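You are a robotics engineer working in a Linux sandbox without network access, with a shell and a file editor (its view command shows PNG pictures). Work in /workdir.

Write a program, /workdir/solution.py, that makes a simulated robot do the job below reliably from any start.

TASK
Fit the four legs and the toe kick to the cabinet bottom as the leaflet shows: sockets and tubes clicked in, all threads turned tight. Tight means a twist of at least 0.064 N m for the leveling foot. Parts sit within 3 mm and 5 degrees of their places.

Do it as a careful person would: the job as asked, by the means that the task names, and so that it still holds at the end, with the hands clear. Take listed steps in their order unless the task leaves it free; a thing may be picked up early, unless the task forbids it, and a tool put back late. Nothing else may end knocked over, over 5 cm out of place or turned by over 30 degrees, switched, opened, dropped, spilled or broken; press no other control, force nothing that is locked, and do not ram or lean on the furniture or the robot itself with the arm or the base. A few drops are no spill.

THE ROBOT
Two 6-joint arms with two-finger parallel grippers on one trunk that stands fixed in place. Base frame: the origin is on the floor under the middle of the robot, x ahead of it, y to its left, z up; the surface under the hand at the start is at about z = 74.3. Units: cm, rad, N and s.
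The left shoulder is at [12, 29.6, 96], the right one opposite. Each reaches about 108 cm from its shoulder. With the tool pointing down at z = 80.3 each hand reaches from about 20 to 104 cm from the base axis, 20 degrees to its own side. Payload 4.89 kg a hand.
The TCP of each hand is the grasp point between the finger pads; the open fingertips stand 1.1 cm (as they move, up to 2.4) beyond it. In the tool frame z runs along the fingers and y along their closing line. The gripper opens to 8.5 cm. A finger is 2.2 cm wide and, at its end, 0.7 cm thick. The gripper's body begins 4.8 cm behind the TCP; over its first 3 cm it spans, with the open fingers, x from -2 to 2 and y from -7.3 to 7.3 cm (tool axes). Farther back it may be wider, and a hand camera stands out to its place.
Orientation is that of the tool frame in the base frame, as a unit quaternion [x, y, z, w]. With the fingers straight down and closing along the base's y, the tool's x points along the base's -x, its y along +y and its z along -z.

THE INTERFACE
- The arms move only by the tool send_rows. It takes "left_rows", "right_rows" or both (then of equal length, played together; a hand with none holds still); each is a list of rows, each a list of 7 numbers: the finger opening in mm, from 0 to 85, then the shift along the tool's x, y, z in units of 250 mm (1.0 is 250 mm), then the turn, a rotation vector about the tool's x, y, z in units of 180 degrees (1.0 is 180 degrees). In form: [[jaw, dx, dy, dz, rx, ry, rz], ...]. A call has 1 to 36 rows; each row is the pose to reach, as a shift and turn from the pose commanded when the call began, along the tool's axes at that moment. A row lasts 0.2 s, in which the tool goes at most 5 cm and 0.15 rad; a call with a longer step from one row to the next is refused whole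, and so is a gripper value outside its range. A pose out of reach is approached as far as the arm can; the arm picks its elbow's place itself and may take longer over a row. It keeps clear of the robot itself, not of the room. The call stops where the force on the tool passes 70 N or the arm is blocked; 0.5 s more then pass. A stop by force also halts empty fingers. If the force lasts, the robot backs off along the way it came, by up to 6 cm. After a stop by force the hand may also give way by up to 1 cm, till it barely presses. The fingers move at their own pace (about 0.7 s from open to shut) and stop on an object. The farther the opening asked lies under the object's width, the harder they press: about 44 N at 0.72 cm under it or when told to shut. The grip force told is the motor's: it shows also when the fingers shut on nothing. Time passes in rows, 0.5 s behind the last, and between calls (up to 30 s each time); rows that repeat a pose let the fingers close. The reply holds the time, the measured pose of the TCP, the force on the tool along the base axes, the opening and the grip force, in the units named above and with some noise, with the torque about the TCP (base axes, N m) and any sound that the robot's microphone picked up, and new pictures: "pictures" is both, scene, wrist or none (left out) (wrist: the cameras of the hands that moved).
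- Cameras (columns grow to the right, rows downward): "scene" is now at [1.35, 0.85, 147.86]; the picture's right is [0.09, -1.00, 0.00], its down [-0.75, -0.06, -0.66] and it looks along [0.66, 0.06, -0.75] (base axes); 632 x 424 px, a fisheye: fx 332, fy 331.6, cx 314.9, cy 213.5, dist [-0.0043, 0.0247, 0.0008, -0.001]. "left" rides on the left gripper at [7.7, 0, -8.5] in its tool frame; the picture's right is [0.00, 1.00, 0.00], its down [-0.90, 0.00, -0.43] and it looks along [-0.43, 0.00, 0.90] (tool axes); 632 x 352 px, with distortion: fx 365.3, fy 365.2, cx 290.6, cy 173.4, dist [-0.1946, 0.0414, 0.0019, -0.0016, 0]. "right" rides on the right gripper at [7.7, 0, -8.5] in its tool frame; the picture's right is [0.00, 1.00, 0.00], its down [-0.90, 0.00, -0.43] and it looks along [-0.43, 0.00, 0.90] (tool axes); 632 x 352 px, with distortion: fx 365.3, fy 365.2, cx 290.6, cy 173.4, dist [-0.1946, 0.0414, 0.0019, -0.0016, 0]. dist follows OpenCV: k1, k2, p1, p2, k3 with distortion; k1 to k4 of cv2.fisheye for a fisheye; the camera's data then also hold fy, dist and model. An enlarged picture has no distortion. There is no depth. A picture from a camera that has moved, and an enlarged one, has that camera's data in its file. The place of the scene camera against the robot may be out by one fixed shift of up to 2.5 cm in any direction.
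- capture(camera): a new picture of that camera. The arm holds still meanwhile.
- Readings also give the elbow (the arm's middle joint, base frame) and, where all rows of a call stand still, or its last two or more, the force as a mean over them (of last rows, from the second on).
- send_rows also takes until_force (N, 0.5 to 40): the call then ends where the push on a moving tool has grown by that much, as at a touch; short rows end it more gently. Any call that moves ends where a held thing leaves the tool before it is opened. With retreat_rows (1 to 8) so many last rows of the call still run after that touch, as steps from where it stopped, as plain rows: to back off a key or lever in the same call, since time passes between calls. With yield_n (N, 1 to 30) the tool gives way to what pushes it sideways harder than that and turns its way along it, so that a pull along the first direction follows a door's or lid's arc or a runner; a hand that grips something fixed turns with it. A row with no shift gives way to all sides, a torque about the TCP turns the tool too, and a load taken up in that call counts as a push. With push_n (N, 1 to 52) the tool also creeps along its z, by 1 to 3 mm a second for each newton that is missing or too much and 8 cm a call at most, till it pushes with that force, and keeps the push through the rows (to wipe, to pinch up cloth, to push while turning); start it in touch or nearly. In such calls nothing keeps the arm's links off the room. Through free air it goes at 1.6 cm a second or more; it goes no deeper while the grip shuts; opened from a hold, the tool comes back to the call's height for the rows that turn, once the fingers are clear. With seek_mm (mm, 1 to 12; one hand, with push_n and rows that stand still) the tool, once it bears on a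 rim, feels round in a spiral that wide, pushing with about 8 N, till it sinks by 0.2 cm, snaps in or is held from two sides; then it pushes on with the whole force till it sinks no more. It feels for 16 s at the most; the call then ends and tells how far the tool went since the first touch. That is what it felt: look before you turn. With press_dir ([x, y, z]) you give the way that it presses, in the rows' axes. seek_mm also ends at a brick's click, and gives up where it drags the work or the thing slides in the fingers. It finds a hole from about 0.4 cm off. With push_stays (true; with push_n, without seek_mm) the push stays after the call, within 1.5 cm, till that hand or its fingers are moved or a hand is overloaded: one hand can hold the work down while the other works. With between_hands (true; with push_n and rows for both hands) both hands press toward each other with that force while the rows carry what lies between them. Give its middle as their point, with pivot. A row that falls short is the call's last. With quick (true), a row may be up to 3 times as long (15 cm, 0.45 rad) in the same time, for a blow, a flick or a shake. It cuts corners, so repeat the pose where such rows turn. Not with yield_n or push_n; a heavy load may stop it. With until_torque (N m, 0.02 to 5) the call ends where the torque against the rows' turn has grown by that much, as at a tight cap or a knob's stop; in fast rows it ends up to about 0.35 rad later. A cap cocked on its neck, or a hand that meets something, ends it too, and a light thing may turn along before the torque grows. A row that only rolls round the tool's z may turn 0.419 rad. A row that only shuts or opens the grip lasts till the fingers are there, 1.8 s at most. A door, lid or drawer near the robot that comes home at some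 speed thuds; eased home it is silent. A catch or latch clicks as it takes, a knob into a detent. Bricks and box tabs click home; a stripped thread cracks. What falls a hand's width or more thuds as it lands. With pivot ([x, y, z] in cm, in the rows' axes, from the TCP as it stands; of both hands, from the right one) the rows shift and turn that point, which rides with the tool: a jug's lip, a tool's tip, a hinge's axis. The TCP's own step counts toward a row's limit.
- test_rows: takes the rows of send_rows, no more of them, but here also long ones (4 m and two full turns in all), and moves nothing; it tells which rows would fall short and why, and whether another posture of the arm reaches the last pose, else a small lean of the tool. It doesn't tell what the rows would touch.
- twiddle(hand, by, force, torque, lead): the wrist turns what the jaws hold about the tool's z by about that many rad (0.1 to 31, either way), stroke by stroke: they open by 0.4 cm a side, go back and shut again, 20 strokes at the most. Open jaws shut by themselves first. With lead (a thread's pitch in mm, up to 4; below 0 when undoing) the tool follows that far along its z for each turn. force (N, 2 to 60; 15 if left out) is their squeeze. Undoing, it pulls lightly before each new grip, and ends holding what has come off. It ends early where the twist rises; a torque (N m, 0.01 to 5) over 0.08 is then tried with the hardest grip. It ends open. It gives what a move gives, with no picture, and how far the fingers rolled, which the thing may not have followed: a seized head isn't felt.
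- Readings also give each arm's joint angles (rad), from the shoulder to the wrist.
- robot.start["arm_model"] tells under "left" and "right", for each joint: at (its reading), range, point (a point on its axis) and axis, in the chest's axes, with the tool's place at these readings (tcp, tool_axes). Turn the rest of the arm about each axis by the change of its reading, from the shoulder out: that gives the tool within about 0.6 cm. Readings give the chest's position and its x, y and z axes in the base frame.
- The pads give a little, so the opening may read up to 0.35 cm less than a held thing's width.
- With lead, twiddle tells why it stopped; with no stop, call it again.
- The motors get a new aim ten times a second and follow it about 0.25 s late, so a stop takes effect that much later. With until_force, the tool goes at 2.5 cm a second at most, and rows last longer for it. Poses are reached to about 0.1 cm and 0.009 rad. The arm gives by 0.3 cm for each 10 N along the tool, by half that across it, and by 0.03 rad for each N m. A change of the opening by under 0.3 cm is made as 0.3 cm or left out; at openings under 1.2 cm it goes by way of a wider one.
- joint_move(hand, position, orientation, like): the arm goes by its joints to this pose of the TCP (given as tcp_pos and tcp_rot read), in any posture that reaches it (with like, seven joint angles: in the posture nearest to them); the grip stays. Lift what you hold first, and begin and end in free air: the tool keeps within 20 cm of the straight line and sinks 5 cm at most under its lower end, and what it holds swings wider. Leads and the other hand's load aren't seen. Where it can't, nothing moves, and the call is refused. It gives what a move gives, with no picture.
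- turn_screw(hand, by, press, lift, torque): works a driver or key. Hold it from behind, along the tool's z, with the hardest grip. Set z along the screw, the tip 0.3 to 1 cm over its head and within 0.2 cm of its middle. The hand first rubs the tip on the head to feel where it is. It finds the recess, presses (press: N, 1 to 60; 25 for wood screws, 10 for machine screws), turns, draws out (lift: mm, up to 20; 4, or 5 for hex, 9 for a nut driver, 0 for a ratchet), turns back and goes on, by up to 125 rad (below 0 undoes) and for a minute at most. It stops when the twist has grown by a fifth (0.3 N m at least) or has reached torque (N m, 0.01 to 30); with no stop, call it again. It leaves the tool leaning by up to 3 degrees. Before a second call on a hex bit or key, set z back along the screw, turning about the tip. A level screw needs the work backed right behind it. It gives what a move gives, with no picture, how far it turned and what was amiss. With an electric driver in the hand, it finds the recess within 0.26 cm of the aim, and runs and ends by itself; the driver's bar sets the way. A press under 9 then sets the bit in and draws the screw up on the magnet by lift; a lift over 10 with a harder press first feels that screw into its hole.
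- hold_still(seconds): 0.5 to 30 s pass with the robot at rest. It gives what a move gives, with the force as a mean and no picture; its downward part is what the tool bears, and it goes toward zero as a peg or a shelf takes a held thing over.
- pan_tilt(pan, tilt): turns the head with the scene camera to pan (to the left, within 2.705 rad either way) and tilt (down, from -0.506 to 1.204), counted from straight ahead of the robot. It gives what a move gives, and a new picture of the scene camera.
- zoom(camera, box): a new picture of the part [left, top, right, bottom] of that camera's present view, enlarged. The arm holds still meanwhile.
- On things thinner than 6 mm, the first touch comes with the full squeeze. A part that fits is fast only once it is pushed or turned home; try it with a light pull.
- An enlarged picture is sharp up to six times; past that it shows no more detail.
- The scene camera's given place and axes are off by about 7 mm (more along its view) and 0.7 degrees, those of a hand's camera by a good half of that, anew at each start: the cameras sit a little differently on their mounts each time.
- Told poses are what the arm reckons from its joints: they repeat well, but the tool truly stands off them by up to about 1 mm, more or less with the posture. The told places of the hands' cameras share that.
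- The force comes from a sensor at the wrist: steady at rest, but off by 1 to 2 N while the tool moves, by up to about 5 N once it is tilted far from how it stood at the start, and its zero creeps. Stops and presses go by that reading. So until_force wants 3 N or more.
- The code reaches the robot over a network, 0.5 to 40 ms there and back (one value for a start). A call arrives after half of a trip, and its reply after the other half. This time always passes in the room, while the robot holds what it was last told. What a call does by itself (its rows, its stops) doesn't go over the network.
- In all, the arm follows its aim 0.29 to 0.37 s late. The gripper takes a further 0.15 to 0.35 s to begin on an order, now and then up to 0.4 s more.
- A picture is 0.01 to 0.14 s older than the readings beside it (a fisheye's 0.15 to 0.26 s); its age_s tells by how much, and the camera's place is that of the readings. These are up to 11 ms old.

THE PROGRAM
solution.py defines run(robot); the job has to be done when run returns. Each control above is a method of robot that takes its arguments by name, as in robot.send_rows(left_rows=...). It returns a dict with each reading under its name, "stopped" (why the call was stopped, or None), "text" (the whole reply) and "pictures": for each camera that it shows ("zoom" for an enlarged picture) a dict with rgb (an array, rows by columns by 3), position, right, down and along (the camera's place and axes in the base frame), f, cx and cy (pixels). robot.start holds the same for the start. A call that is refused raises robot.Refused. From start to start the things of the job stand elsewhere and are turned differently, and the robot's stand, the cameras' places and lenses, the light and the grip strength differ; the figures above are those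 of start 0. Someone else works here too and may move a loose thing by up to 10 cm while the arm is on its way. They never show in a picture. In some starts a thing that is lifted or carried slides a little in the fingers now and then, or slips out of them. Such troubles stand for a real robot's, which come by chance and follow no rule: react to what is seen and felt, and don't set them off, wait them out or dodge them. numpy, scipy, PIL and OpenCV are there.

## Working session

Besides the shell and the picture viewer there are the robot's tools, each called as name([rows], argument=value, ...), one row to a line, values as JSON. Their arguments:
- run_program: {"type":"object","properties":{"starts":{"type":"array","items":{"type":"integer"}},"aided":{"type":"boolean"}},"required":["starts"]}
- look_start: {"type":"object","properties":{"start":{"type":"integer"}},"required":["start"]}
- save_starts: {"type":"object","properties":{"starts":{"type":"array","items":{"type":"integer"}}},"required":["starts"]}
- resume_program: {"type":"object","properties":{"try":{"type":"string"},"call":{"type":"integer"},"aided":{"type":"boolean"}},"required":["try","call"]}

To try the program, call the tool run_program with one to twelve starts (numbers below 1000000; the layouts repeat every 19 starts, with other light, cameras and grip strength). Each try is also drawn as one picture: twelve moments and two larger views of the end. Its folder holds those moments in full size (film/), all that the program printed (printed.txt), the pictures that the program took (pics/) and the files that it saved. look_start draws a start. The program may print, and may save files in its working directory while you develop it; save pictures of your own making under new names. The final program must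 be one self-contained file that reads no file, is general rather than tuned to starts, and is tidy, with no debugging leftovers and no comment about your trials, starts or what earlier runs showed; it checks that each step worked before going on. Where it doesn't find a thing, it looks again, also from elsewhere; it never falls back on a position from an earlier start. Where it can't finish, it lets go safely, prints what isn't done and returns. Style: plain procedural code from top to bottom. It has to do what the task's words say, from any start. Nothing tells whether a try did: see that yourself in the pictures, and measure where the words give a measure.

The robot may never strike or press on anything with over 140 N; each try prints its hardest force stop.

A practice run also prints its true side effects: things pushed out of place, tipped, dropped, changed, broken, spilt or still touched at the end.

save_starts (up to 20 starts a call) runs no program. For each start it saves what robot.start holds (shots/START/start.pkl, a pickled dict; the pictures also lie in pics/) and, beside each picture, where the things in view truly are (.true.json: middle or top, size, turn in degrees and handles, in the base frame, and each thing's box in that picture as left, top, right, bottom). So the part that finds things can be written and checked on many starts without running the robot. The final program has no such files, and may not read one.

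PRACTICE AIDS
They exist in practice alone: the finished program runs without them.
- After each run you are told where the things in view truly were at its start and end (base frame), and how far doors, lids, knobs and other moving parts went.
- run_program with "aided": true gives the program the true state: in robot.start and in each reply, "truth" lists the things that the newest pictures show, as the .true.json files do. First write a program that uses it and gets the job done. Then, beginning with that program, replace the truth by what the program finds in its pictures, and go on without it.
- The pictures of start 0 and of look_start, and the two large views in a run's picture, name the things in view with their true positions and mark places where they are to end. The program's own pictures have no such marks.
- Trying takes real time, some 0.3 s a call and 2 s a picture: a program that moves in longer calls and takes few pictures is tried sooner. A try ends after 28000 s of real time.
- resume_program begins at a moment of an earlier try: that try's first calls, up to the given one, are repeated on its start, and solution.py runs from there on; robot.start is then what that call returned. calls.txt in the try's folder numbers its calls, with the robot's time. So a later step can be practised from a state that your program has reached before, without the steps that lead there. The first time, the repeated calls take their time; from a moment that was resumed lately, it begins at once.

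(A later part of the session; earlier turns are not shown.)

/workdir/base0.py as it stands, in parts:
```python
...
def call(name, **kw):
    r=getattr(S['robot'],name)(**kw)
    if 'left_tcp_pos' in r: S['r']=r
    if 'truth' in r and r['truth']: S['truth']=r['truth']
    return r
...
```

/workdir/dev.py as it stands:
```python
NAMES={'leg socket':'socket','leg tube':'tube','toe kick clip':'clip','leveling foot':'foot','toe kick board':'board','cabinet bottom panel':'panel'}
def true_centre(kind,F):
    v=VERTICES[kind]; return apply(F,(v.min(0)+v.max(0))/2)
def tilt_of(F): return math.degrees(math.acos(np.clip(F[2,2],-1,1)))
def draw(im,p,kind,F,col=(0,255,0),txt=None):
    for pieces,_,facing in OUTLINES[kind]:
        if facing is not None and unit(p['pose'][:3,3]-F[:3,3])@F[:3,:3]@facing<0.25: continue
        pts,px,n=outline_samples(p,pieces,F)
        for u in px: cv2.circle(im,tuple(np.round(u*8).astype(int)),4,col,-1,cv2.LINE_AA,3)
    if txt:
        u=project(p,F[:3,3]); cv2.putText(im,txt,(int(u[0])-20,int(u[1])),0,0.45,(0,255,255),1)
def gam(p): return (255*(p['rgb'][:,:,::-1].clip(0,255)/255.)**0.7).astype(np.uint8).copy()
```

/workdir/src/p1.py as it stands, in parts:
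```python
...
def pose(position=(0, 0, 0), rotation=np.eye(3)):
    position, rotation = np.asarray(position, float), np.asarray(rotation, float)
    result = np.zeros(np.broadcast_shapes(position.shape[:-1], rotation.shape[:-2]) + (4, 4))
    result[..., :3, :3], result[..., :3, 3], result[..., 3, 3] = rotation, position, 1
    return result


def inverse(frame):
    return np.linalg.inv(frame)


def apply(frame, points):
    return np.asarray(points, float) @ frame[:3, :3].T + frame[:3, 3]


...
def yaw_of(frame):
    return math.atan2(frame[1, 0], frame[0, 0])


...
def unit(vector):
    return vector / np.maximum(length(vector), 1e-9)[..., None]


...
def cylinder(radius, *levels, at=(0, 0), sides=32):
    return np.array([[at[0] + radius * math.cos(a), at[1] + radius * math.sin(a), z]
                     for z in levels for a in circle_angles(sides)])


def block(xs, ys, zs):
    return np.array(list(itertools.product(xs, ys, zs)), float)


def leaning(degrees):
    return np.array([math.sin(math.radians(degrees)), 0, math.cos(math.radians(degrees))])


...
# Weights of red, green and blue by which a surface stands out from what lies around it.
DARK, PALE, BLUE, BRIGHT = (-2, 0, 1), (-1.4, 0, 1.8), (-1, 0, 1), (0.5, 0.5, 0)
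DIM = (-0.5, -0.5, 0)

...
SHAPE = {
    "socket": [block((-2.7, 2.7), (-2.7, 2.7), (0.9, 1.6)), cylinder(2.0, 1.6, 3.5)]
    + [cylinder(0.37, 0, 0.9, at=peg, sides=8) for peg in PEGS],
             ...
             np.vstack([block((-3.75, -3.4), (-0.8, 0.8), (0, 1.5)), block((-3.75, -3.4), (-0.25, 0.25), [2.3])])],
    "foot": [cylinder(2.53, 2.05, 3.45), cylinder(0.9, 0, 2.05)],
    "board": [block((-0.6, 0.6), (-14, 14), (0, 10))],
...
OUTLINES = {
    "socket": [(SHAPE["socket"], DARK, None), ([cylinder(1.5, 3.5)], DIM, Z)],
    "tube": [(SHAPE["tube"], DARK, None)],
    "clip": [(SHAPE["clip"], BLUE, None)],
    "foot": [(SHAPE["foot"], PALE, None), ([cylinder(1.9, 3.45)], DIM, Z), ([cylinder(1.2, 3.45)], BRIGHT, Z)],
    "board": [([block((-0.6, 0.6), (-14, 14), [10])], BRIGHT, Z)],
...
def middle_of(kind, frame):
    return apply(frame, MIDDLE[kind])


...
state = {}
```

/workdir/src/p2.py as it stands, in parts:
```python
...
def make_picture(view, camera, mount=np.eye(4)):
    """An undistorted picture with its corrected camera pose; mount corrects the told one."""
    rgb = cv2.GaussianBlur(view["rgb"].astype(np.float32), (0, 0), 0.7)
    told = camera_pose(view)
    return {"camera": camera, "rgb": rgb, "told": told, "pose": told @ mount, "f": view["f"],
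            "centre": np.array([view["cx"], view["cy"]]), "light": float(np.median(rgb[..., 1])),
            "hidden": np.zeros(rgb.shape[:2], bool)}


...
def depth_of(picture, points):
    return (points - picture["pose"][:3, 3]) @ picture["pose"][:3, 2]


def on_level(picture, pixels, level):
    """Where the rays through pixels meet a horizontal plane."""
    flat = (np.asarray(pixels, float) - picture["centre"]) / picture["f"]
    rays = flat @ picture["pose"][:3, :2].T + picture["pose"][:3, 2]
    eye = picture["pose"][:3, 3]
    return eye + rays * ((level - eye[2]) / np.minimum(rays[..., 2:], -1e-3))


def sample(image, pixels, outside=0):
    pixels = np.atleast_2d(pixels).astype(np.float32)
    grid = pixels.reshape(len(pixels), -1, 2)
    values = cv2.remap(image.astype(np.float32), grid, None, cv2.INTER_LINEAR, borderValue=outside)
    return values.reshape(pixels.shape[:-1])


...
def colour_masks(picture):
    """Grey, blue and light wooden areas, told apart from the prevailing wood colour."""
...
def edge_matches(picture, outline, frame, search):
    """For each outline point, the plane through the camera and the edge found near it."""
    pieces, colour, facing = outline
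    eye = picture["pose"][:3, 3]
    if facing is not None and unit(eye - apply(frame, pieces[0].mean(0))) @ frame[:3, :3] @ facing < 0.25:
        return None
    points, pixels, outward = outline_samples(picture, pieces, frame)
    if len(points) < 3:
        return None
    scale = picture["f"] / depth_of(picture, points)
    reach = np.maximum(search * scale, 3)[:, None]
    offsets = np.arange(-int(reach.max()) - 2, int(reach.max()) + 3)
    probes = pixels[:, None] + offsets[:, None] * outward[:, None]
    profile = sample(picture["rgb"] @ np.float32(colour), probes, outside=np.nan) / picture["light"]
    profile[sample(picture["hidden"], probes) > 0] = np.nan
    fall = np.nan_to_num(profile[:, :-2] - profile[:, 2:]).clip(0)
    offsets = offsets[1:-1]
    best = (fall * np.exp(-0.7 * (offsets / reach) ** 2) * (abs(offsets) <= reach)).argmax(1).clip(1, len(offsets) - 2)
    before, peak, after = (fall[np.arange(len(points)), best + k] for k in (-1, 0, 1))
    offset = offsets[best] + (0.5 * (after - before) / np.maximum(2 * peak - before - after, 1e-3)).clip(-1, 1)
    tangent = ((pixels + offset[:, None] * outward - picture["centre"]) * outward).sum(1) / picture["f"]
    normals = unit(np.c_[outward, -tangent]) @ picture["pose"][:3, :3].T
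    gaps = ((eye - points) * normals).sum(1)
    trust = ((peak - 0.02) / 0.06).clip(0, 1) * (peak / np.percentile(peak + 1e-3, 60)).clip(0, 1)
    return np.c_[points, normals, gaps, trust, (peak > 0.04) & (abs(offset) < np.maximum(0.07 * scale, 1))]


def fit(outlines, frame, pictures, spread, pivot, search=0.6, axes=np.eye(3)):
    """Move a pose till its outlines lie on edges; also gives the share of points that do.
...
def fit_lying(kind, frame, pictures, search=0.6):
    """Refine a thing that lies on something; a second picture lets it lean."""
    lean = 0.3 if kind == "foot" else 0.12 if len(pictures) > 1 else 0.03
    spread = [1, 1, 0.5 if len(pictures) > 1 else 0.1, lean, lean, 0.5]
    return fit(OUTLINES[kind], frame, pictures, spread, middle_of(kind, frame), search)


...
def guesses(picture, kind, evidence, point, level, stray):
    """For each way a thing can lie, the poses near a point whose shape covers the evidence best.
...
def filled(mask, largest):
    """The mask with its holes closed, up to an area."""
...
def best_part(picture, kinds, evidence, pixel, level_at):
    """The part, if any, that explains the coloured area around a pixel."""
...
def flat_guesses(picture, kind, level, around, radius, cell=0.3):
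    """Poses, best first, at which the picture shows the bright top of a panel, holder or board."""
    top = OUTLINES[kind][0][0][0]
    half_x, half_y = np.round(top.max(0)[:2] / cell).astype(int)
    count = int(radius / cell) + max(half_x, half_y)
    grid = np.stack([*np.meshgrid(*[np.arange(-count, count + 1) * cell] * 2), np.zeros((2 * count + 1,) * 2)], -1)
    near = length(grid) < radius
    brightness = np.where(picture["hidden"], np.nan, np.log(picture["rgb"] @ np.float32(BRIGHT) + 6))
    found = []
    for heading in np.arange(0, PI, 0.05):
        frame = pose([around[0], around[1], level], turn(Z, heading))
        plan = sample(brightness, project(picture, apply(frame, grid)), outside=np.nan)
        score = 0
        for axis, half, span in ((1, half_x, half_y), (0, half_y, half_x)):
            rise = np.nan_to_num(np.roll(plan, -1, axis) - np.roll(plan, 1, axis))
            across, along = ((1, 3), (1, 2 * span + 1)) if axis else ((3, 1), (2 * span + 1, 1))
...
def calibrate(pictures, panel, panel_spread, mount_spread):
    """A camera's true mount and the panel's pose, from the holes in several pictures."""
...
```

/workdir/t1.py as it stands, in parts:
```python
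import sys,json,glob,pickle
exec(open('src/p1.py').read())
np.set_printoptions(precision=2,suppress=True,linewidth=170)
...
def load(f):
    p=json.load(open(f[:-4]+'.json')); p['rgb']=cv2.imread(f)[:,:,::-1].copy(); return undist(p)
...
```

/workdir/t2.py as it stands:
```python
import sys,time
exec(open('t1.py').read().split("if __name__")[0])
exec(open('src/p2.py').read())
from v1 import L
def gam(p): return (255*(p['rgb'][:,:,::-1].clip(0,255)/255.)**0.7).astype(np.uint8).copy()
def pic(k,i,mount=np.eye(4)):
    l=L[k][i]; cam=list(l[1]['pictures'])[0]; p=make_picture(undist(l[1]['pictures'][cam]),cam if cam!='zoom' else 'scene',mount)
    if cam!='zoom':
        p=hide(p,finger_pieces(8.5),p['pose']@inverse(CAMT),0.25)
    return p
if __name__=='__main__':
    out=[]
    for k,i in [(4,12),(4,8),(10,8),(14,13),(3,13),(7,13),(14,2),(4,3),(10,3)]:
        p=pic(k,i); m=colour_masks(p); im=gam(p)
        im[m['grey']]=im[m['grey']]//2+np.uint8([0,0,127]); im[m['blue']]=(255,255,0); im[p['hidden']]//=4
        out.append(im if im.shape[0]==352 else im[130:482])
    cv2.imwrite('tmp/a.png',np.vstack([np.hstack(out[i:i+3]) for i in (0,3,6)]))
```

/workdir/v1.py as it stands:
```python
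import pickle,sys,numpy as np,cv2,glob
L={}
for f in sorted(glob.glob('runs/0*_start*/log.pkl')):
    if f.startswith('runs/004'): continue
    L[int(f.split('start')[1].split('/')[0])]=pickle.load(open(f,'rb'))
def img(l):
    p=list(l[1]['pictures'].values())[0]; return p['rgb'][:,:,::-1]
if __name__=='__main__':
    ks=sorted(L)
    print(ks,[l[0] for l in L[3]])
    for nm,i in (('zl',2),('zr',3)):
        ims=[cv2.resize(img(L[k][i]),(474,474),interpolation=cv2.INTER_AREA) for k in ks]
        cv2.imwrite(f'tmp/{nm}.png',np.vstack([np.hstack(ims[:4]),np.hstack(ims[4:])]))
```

```bash
cd /workdir; cat > t5.py <<'E'
exec(open('t2.py').read().split("from v1")[0]); exec(open('dev.py').read())
log=pickle.load(open('runs/004_start2/log.pkl','rb')); C2=pickle.load(open('tmp/cal2.pkl','rb')); state['table']=74.
def pic(i):
    t,h,r,T=log[i]; c=C2[h]; return make_picture(r['pictures']['zoom'],h,pose(c[:3],Rotation.from_rotvec(c[3:]).as_matrix()))
out=[]; FR={}
for kind,ii in (('socket',(7,8,9,10)),('tube',(11,12,13)),('clip',(21,22)),('foot',(23,24,25))):
    P=[pic(i) for i in ii]; p=P[0]; reg=np.zeros_like(p['hidden']); reg[130:220,270:360]=1
    m=colour_masks(p); ev=np.where(filled(m['blue' if kind=='clip' else 'grey'],1e5),1,-1).astype(np.float32)
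    f=best_part(p,[kind],ev,(316,176),lambda q:[74.])
    F,e=fit_lying(kind,f['pose'],P); FR[kind]=(F,P); print(kind,F[:3,3],tilt_of(F),e)
    for p in P:
        im=gam(p); draw(im,p,kind,F); out.append(cv2.resize(im[:,140:492] if kind!='tube' else im[:,140:492],None,fx=1.3,fy=1.3,interpolation=cv2.INTER_CUBIC))
if __name__=='__main__': cv2.imwrite('tmp/a.png',np.vstack([np.hstack(out[i:i+4]) for i in (0,4,8)]))
E
python3 t5.py
```

```text
socket [47.81 28.29 73.78] 1.2765924182891446 0.563768115942029Traceback (most recent call last):
  File "/workdir/t5.py", line 10, in <module>
    F,e=fit_lying(kind,f['pose'],P); FR[kind]=(F,P); print(kind,F[:3,3],tilt_of(F),e)
                       ~^^^^^^^^
TypeError: 'NoneType' object is not subscriptable
```

View /workdir/tmp/a.png

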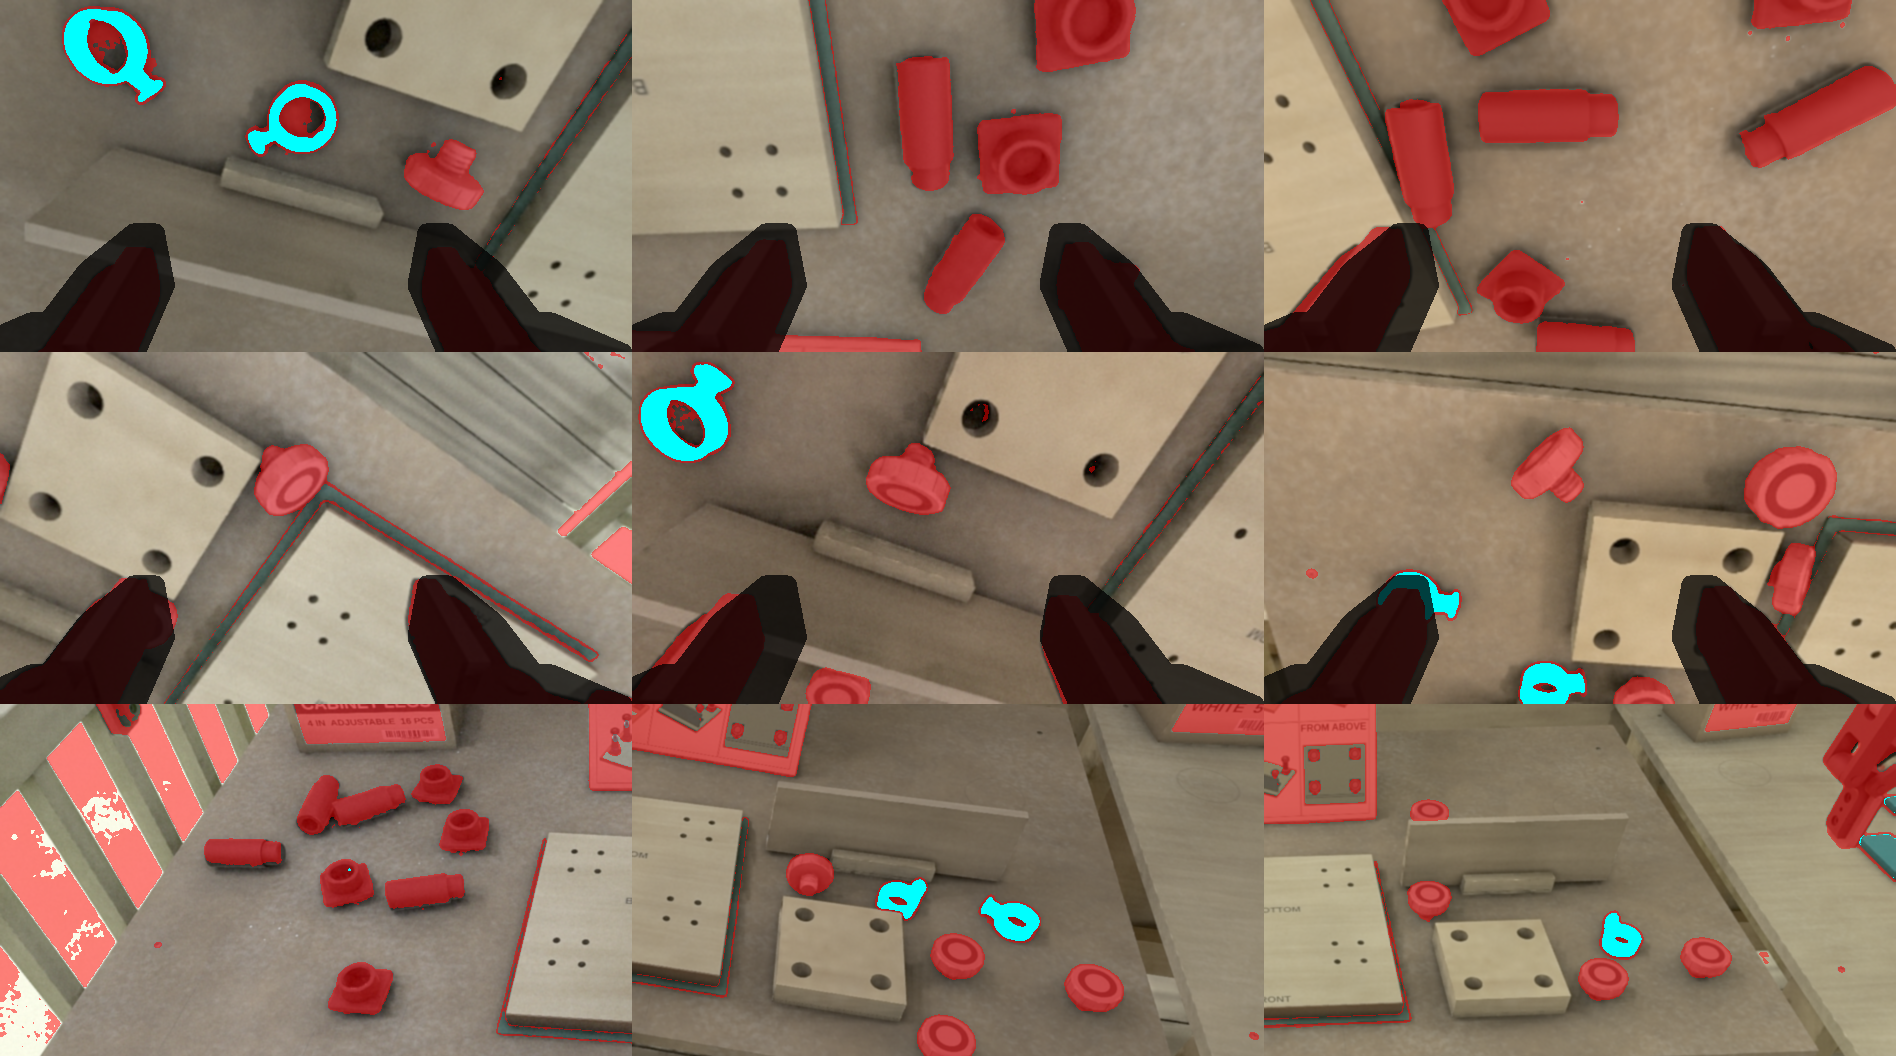

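```bash
cd /workdir; python3 - <<'E'
s=open('t5.py').read()
s=s.replace("filled(m['blue' if kind=='clip' else 'grey'],1e5)","filled(m['blue' if kind=='clip' else 'grey'],12000)")
s=s.replace("f=best_part(p,[kind],ev,(316,176),lambda q:[74.])","f={'pose':max(guesses(p,kind,ev,on_level(p,(316,176),75.7),74.,2)[:3],key=lambda g:g[0])[2]}")
open('t5.py','w').write(s)
E
python3 t5.py
```

```text
socket [47.81 28.29 73.78] 1.1578956911458929 0.5615050651230101
tube [45.36 45.14 76.13] 91.61352277894153 0.17164179104477612
clip [ 42.85 -31.73  73.98] 4.670875184715439 0.583732057416268
foot [ 42.99 -20.18  74.02] 1.1301073193869422 0.5865051903114187
```

View /workdir/tmp/a.png

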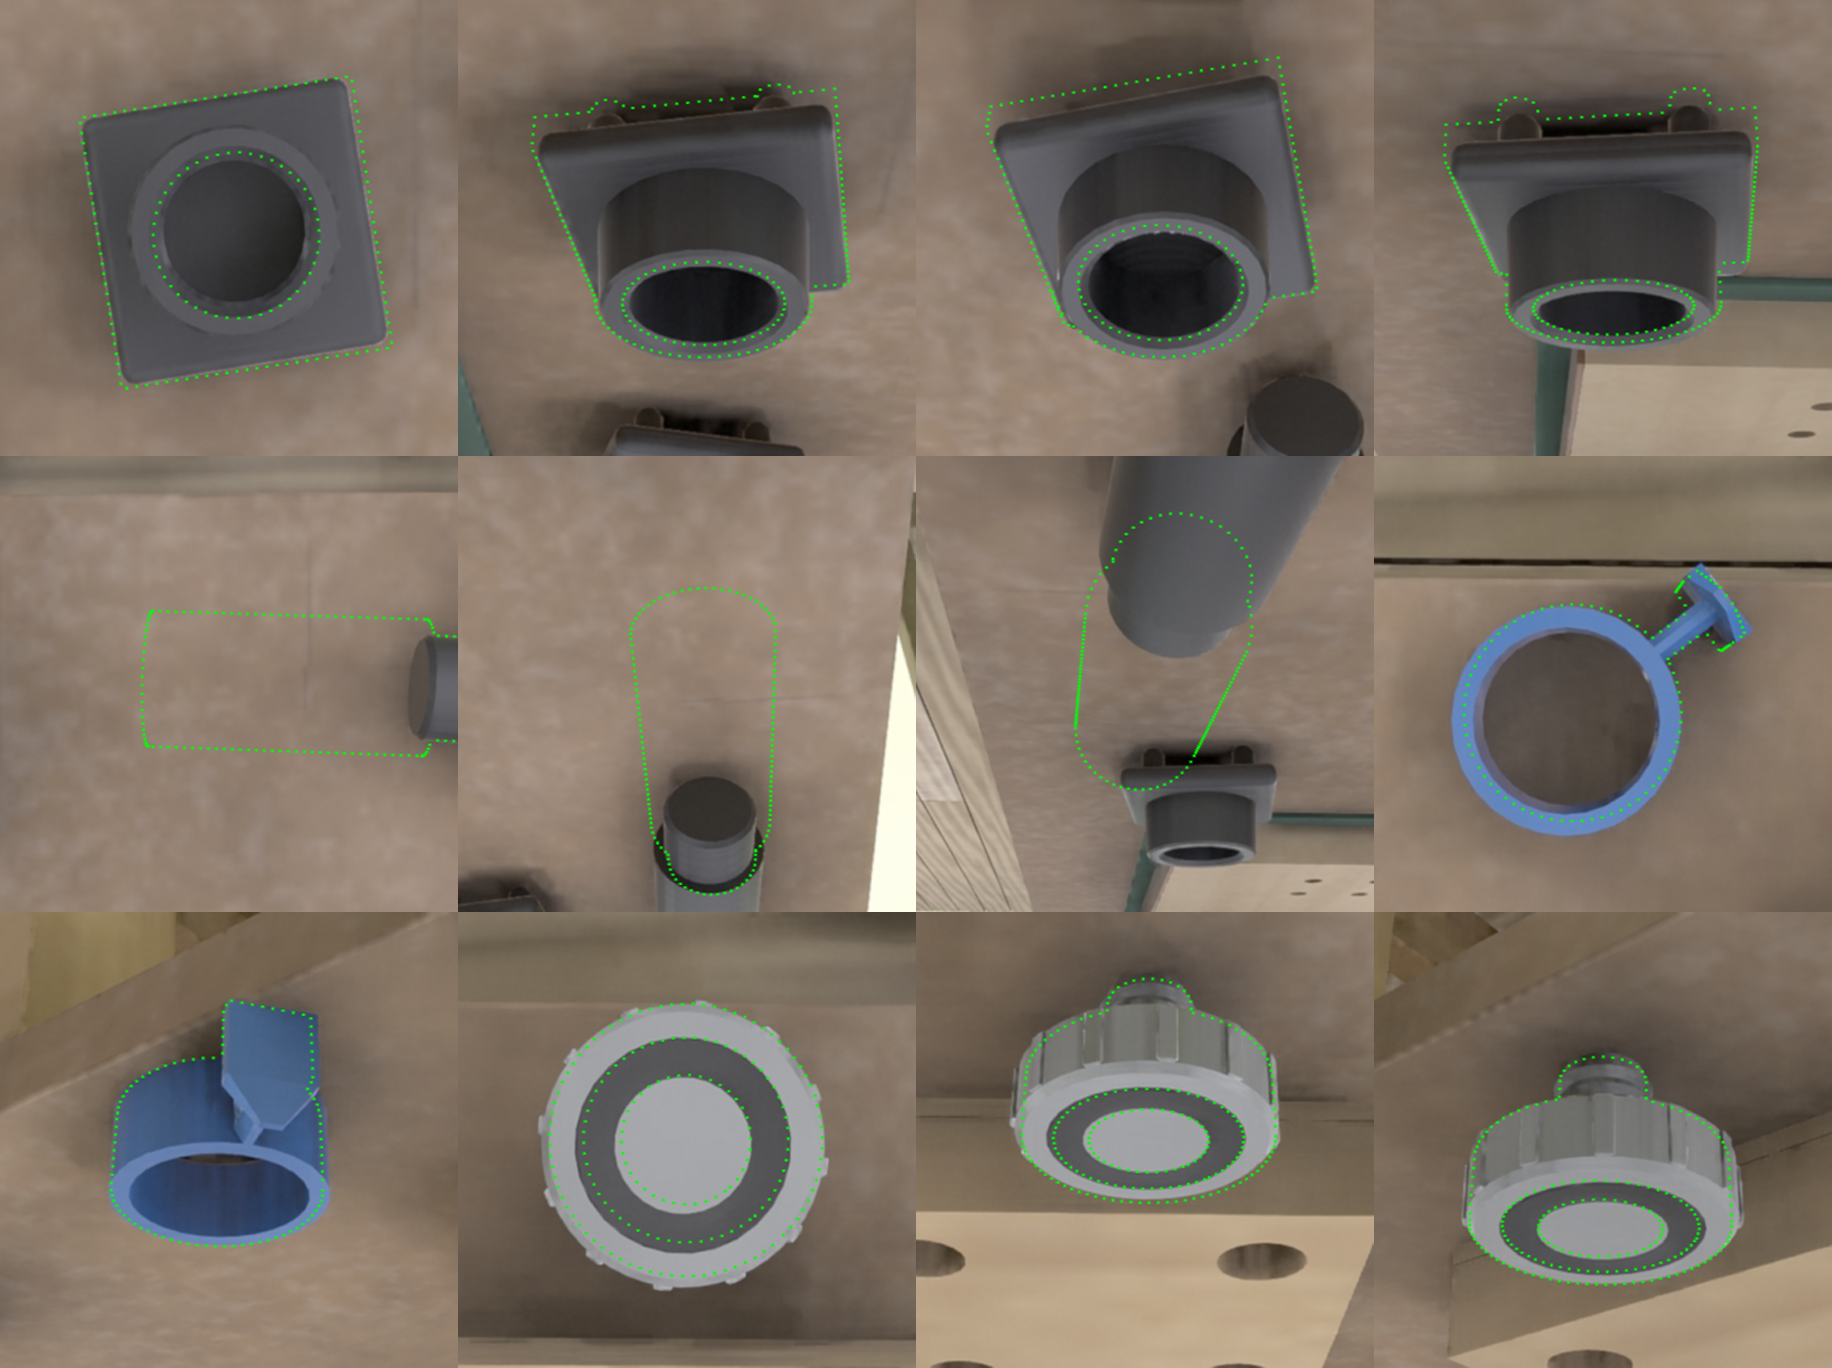

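```bash
cd /workdir; python3 - <<'E'
s=open('src/p1.py').read()
s=s.replace('''def leaning(''','''def rounded(points, radius):
    directions = unit(np.array([d for d in itertools.product((-1, 0, 1), repeat=3) if any(d)], float))
    return (points[:, None] + radius * directions).reshape(-1, 3)


def leaning(''')
s=s.replace("block((-2.7, 2.7), (-2.7, 2.7), (0.9, 1.6)), cylinder(2.0, 1.6, 3.5)]","rounded(block((-2.45, 2.45), (-2.45, 2.45), (1.15, 1.35)), 0.25), cylinder(2.0, 1.6, 3.5)]")
s=s.replace("([cylinder(1.5, 3.5)], DIM, Z)","([cylinder(1.33, 3.33)], DIM, Z)")
s=s.replace("DARK, PALE, BLUE, BRIGHT = (-2, 0, 1), (-1.4, 0, 1.8), (-1, 0, 1), (0.5, 0.5, 0)\nDIM = (-0.5, -0.5, 0)","DARK, PALE, BLUE = (-1.2, 0, 1), (-1, 0, 1.2), (-1, 0, 1)\nBRIGHT, DIM = (0.5, 0.5, 0), (-0.5, -0.5, 0)")
open('src/p1.py','w').write(s)
s=open('src/p2.py').read()
s=s.replace('''"light": float(np.median(rgb[..., 1])),''','''"tone": np.log(rgb + 10),''')
s=s.replace('''sample(picture["rgb"] @ np.float32(colour), probes, outside=np.nan) / picture["light"]''','''sample(picture["tone"] @ np.float32(colour), probes, outside=np.nan)''')
s=s.replace('''np.log(picture["rgb"] @ np.float32(BRIGHT) + 6)''','''picture["tone"] @ np.float32(BRIGHT)''')
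open('src/p2.py','w').write(s)
E
cat > t5.py <<'E'
exec(open('t2.py').read().split("from v1")[0]); exec(open('dev.py').read())
log=pickle.load(open('runs/004_start2/log.pkl','rb')); state['table']=74.; M={'left':np.eye(4),'right':np.eye(4)}
def pic(i):
    t,h,r,T=log[i]; return make_picture(r['pictures']['zoom'],h,M[h])
for h,ii in (('left',range(7)),('right',range(14,21))):
    M[h],G=calibrate([pic(i) for i in ii],pose([61.5,6,76.1]),[5,5,2,0.1],[0.4]*3+[0.012]*3); print(h,M[h][:3,3],G[:3,3],yaw_of(G))
out=[]; FR={}
for kind,ii in (('socket',(7,8,9,10)),('clip',(21,22)),('foot',(23,24,25))):
    P=[pic(i) for i in ii]; p=P[0]
    m=colour_masks(p); ev=np.where(filled(m['blue' if kind=='clip' else 'grey'],12000),1,-1).astype(np.float32)
    f={'pose':max(guesses(p,kind,ev,on_level(p,(316,176),75.7),74.,2)[:3],key=lambda g:g[0])[2]}
    F,e=fit_lying(kind,f['pose'],P); FR[kind]=(F,P); print(kind,F[:3,3],tilt_of(F),e)
    for p in P:
        F1,e1=fit(OUTLINES[kind],F,[p],[2,2,2,.01,.01,.1],middle_of(kind,F)); print('   ',apply(inverse(p['pose']),F1[:3,3])-apply(inverse(p['pose']),F[:3,3]),'%.2f depth %.1f'%(e1,depth_of(p,F[:3,3])))
        im=gam(p); draw(im,p,kind,F); out.append(im[:,140:492])
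out.append(out[0]*0)
if __name__=='__main__': cv2.imwrite('tmp/a.png',np.vstack([np.hstack(out[i:i+5]) for i in (0,5)]))
E
python3 t5.py
```

```text
left [-0.17 -0.22 -0.46] [61.42  6.   76.11] 0.0029620383455800647
right [0.02 0.04 0.01] [61.54  6.01 76.02] 0.001160433002216165
socket [47.82 28.28 74.03] 1.074377817729511 0.7583081570996979
    [-0.01 -0.01  0.13] 0.99 depth 24.3
    [-0.   -0.02  0.02] 0.65 depth 23.4
    [-0.    0.04  0.19] 0.83 depth 23.7
    [ 0.01  0.01 -0.01] 0.76 depth 23.1
clip [ 42.89 -31.69  73.94] 0.9518829348751385 0.9565217391304348
    [-0.01 -0.01 -0.15] 0.99 depth 23.4
    [ 0.01 -0.01 -0.02] 1.00 depth 23.3
foot [ 42.98 -20.19  73.92] 1.0243331449418693 0.9084628670120898
    [-0.01 -0.    0.1 ] 0.98 depth 23.7
    [0.   0.01 0.1 ] 0.89 depth 23.6
    [0.02 0.   0.13] 0.87 depth 22.9
```

View /workdir/tmp/a.png

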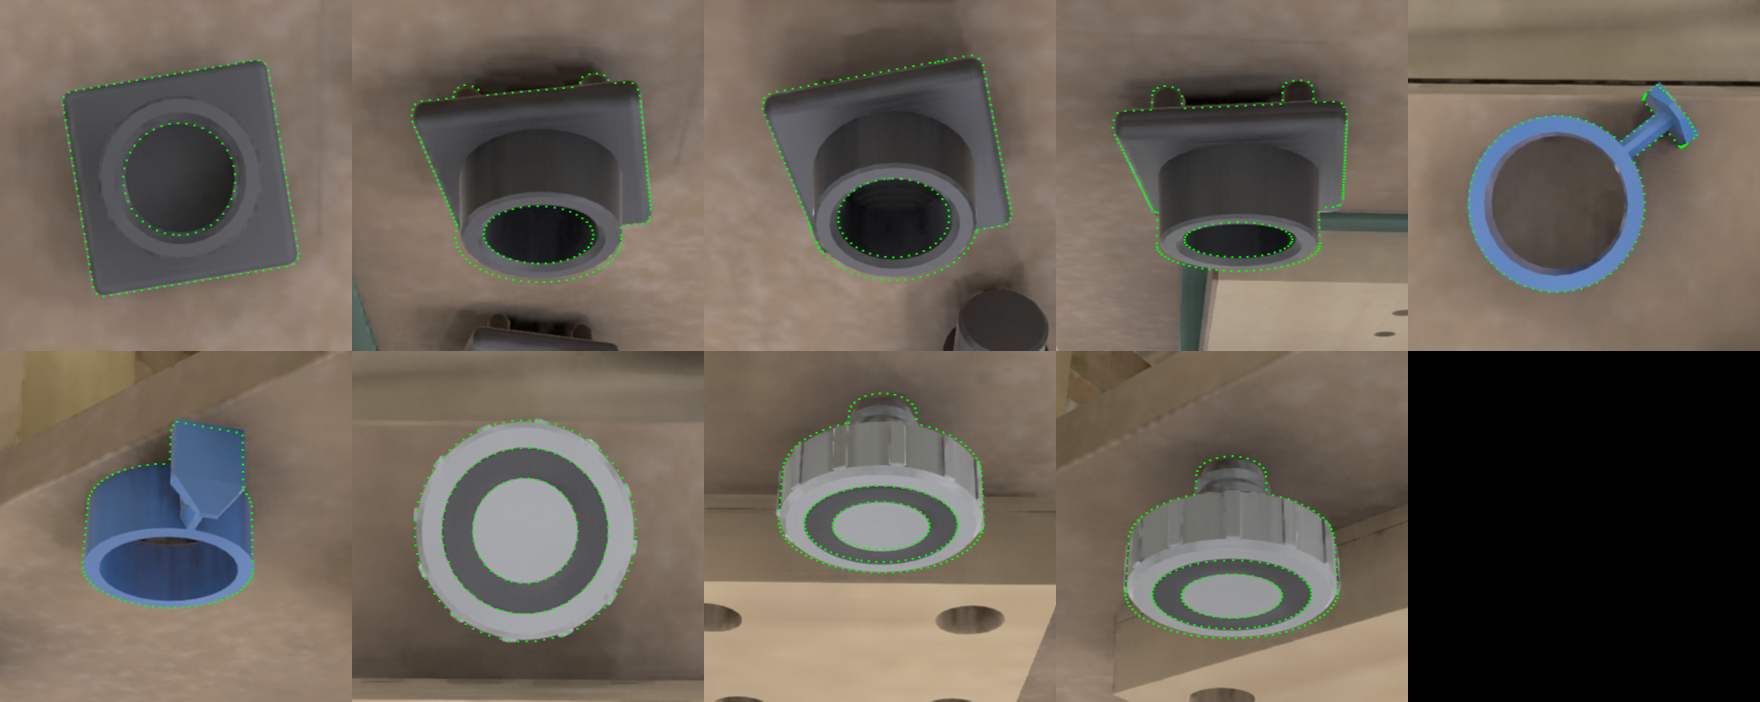

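```bash
cd /workdir; python3 - <<'E'
s=open('src/p1.py').read()
s=s.replace("cylinder(2.0, 1.6, 3.5)]","\n               np.vstack([cylinder(2.0, 1.6, 3.4), cylinder(1.9, 3.5)])]").replace(", \n",",\n")
s=s.replace('"foot": [cylinder(2.53, 2.05, 3.45), cylinder(0.9, 0, 2.05)],','"foot": [np.vstack([cylinder(2.52, 2.1, 3.3), cylinder(2.37, 3.45)]),\n             np.vstack([cylinder(0.9, 0.2, 2.1), cylinder(0.7, 0)])],')
open('src/p1.py','w').write(s)
import json,pickle,numpy as np
for k in range(19):
    T=[t for c in ('scene','left','right') for t in json.load(open(f'shots/{k}/pics/000_{c}.true.json'))['things']]
    st=pickle.load(open(f'shots/{k}/start.pkl','rb'))
    P=np.array([t for t in T if 'panel' in t['name']][0]['centre'])
    d=[min(np.hypot(P[0]+9.2-6,P[1]+y-b) for b in (42,-42)) for y in (-9.8,9.8)]
    o={t['name'][-7:]:(np.array(t['centre'])-P)[:2].round(0).tolist() for t in T if 'leaflet' in t['name'] or 'carton' in t['name']}
    ys=[t['centre'][1]-P[1] for t in T if t['size'][0]<7]
    print(k,P[:2],np.round(d,1),st['chest position'],np.round(st['left_tcp_pos']),np.round(st['right_tcp_pos']),o,round(min(ys)),round(max(ys)))
print(st.keys()); print(st['arm_model']['left'])
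E
python3 -c "
import cv2;a=cv2.imread('/workdir/shots/3/pics/000_scene.png');cv2.imwrite('/workdir/tmp/a.png',cv2.resize(a[:400,:400],None,fx=2,fy=2,interpolation=cv2.INTER_CUBIC))"
```

```text
0 [71.5  1. ] [81.7 81. ] [0.01, -0.01, 96.0] [ 56.  51. 106.] [ 56.  -5. 105.] {} -48 51
1 [71.5 11. ] [85.1 77.7] [-0.01, -0.01, 96.01] [ 45.  46. 100.] [ 56.  -3. 106.] {} -50 52
2 [61.5  6. ] [75.1 69.8] [-0.01, -0.0, 96.01] [ 52.  51. 103.] [ 56.  -5. 102.] {} -51 45
3 [66.5 16. ] [78.4 71.6] [-0.0, -0.0, 96.0] [ 49.  49. 108.] [ 56.   4. 100.] {} -48 52
4 [76.5 16. ] [87.4 81.3] [-0.0, 0.01, 95.99] [ 48.  53. 108.] [56.  2. 99.] {} -54 52
5 [66.5 11. ] [80.8 72.9] [0.01, 0.02, 96.0] [ 56.  54. 103.] [ 56.  -3. 100.] {} -52 52
6 [76.5  1. ] [86.3 85.6] [0.01, 0.01, 96.01] [ 64.  37. 105.] [ 56.  -8. 109.] {} -41 48
7 [81.5  1. ] [91.  90.3] [-0.0, 0.01, 96.0] [52. 32. 98.] [ 55. -10. 107.] {} -47 47
8 [76.5 16. ] [87.4 81.3] [-0.0, -0.0, 96.01] [ 54.  46. 107.] [ 56.   2. 103.] {} -53 48
9 [81.5 16. ] [92.  86.2] [0.01, 0.01, 96.0] [ 56.  57. 107.] [ 56.  -3. 100.] {} -51 50
10 [81.5 -4. ] [89.3 92.1] [-0.01, 0.0, 95.99] [ 56.  37. 102.] [ 63. -16. 108.] {} -52 44
11 [66.5 11. ] [80.8 72.9] [-0.01, 0.0, 96.02] [ 43.  46. 103.] [ 56.   5. 104.] {} -52 50
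12 [81.5  1. ] [91.  90.3] [0.0, 0.02, 96.01] [ 54.  39. 108.] [ 61. -10.  99.] {} -53 48
13 [61.5 16. ] [73.9 66.7] [0.0, 0.01, 95.99] [ 43.  54. 101.] [56.  2. 99.] {} -51 53
14 [66.5  6. ] [79.5 74.5] [0.0, -0.02, 96.01] [ 52.  41. 108.] [ 55. -10. 101.] {} -52 51
15 [66.5  6. ] [79.5 74.5] [0.01, 0.0, 96.0] [ 54.  45. 105.] [ 56.  -5. 106.] {} -53 51
16 [71.5 16. ] [82.8 76.4] [0.01, 0.0, 96.02] [ 46.  58. 109.] [ 56.  -1. 101.] {} -52 47
17 [71.5  1. ] [81.7 81. ] [-0.02, 0.0, 95.99] [ 61.  48. 104.] [ 55. -12. 101.] {} -47 47
18 [66.5 11. ] [80.8 72.9] [0.0, -0.0, 95.98] [ 45.  43. 101.] [ 56.  -0. 107.] {} -52 48
dict_keys(['stopped', 'text', 'time_s', 'left_tcp_pos', 'left_tcp_rot', 'left_ft_force', 'left_torque', 'left_width', 'left_gripper_force', 'left_joint angles', 'left_elbow', 'right_tcp_pos', 'right_tcp_rot', 'right_ft_force', 'right_torque', 'right_width', 'right_gripper_force', 'right_joint angles', 'right_elbow', 'chest position', 'chest axes', 'head pan, tilt', 'pictures', 'arm_model'])
{'at': [-0.38799, -0.2618, 0.0, 2.15129, 1.88722, 1.57115, -0.38816], 'range': [[-2.96706, 2.96706], [-1.65806, 1.95477], [0.0, 0.0], [0.03491, 2.86234], [-1.15192, 4.76475], [-2.96706, 2.96706], [-3.05433, 3.05433]], 'point': [[6.0, 42.0, 0.0], [11.22, 29.23, 0.0], [11.22, 29.23, 0.0], [-3.91, 37.19, 41.05], [30.54, 51.27, 28.77], [35.35, 39.52, 28.77], [44.58, 43.29, 18.74]], 'axis': [[0.0, 0.0, -1.0], [-0.3783, 0.9257, 0.0], [0.0, 0.0, 0.0], [-0.3783, 0.9257, 0.0], [0.3783, -0.9257, 0.0], [0.9257, 0.3783, -0.0023], [0.0023, 0.0005, 1.0]], 'slides': [False, False, False, False, False, False, False], 'tcp': [44.55, 43.29, 4.54], 'tool_axes': [[-1.0, 0.0002, 0.0023], [0.0002, 1.0, -0.0005], [-0.0023, -0.0005, -1.0]]}
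```

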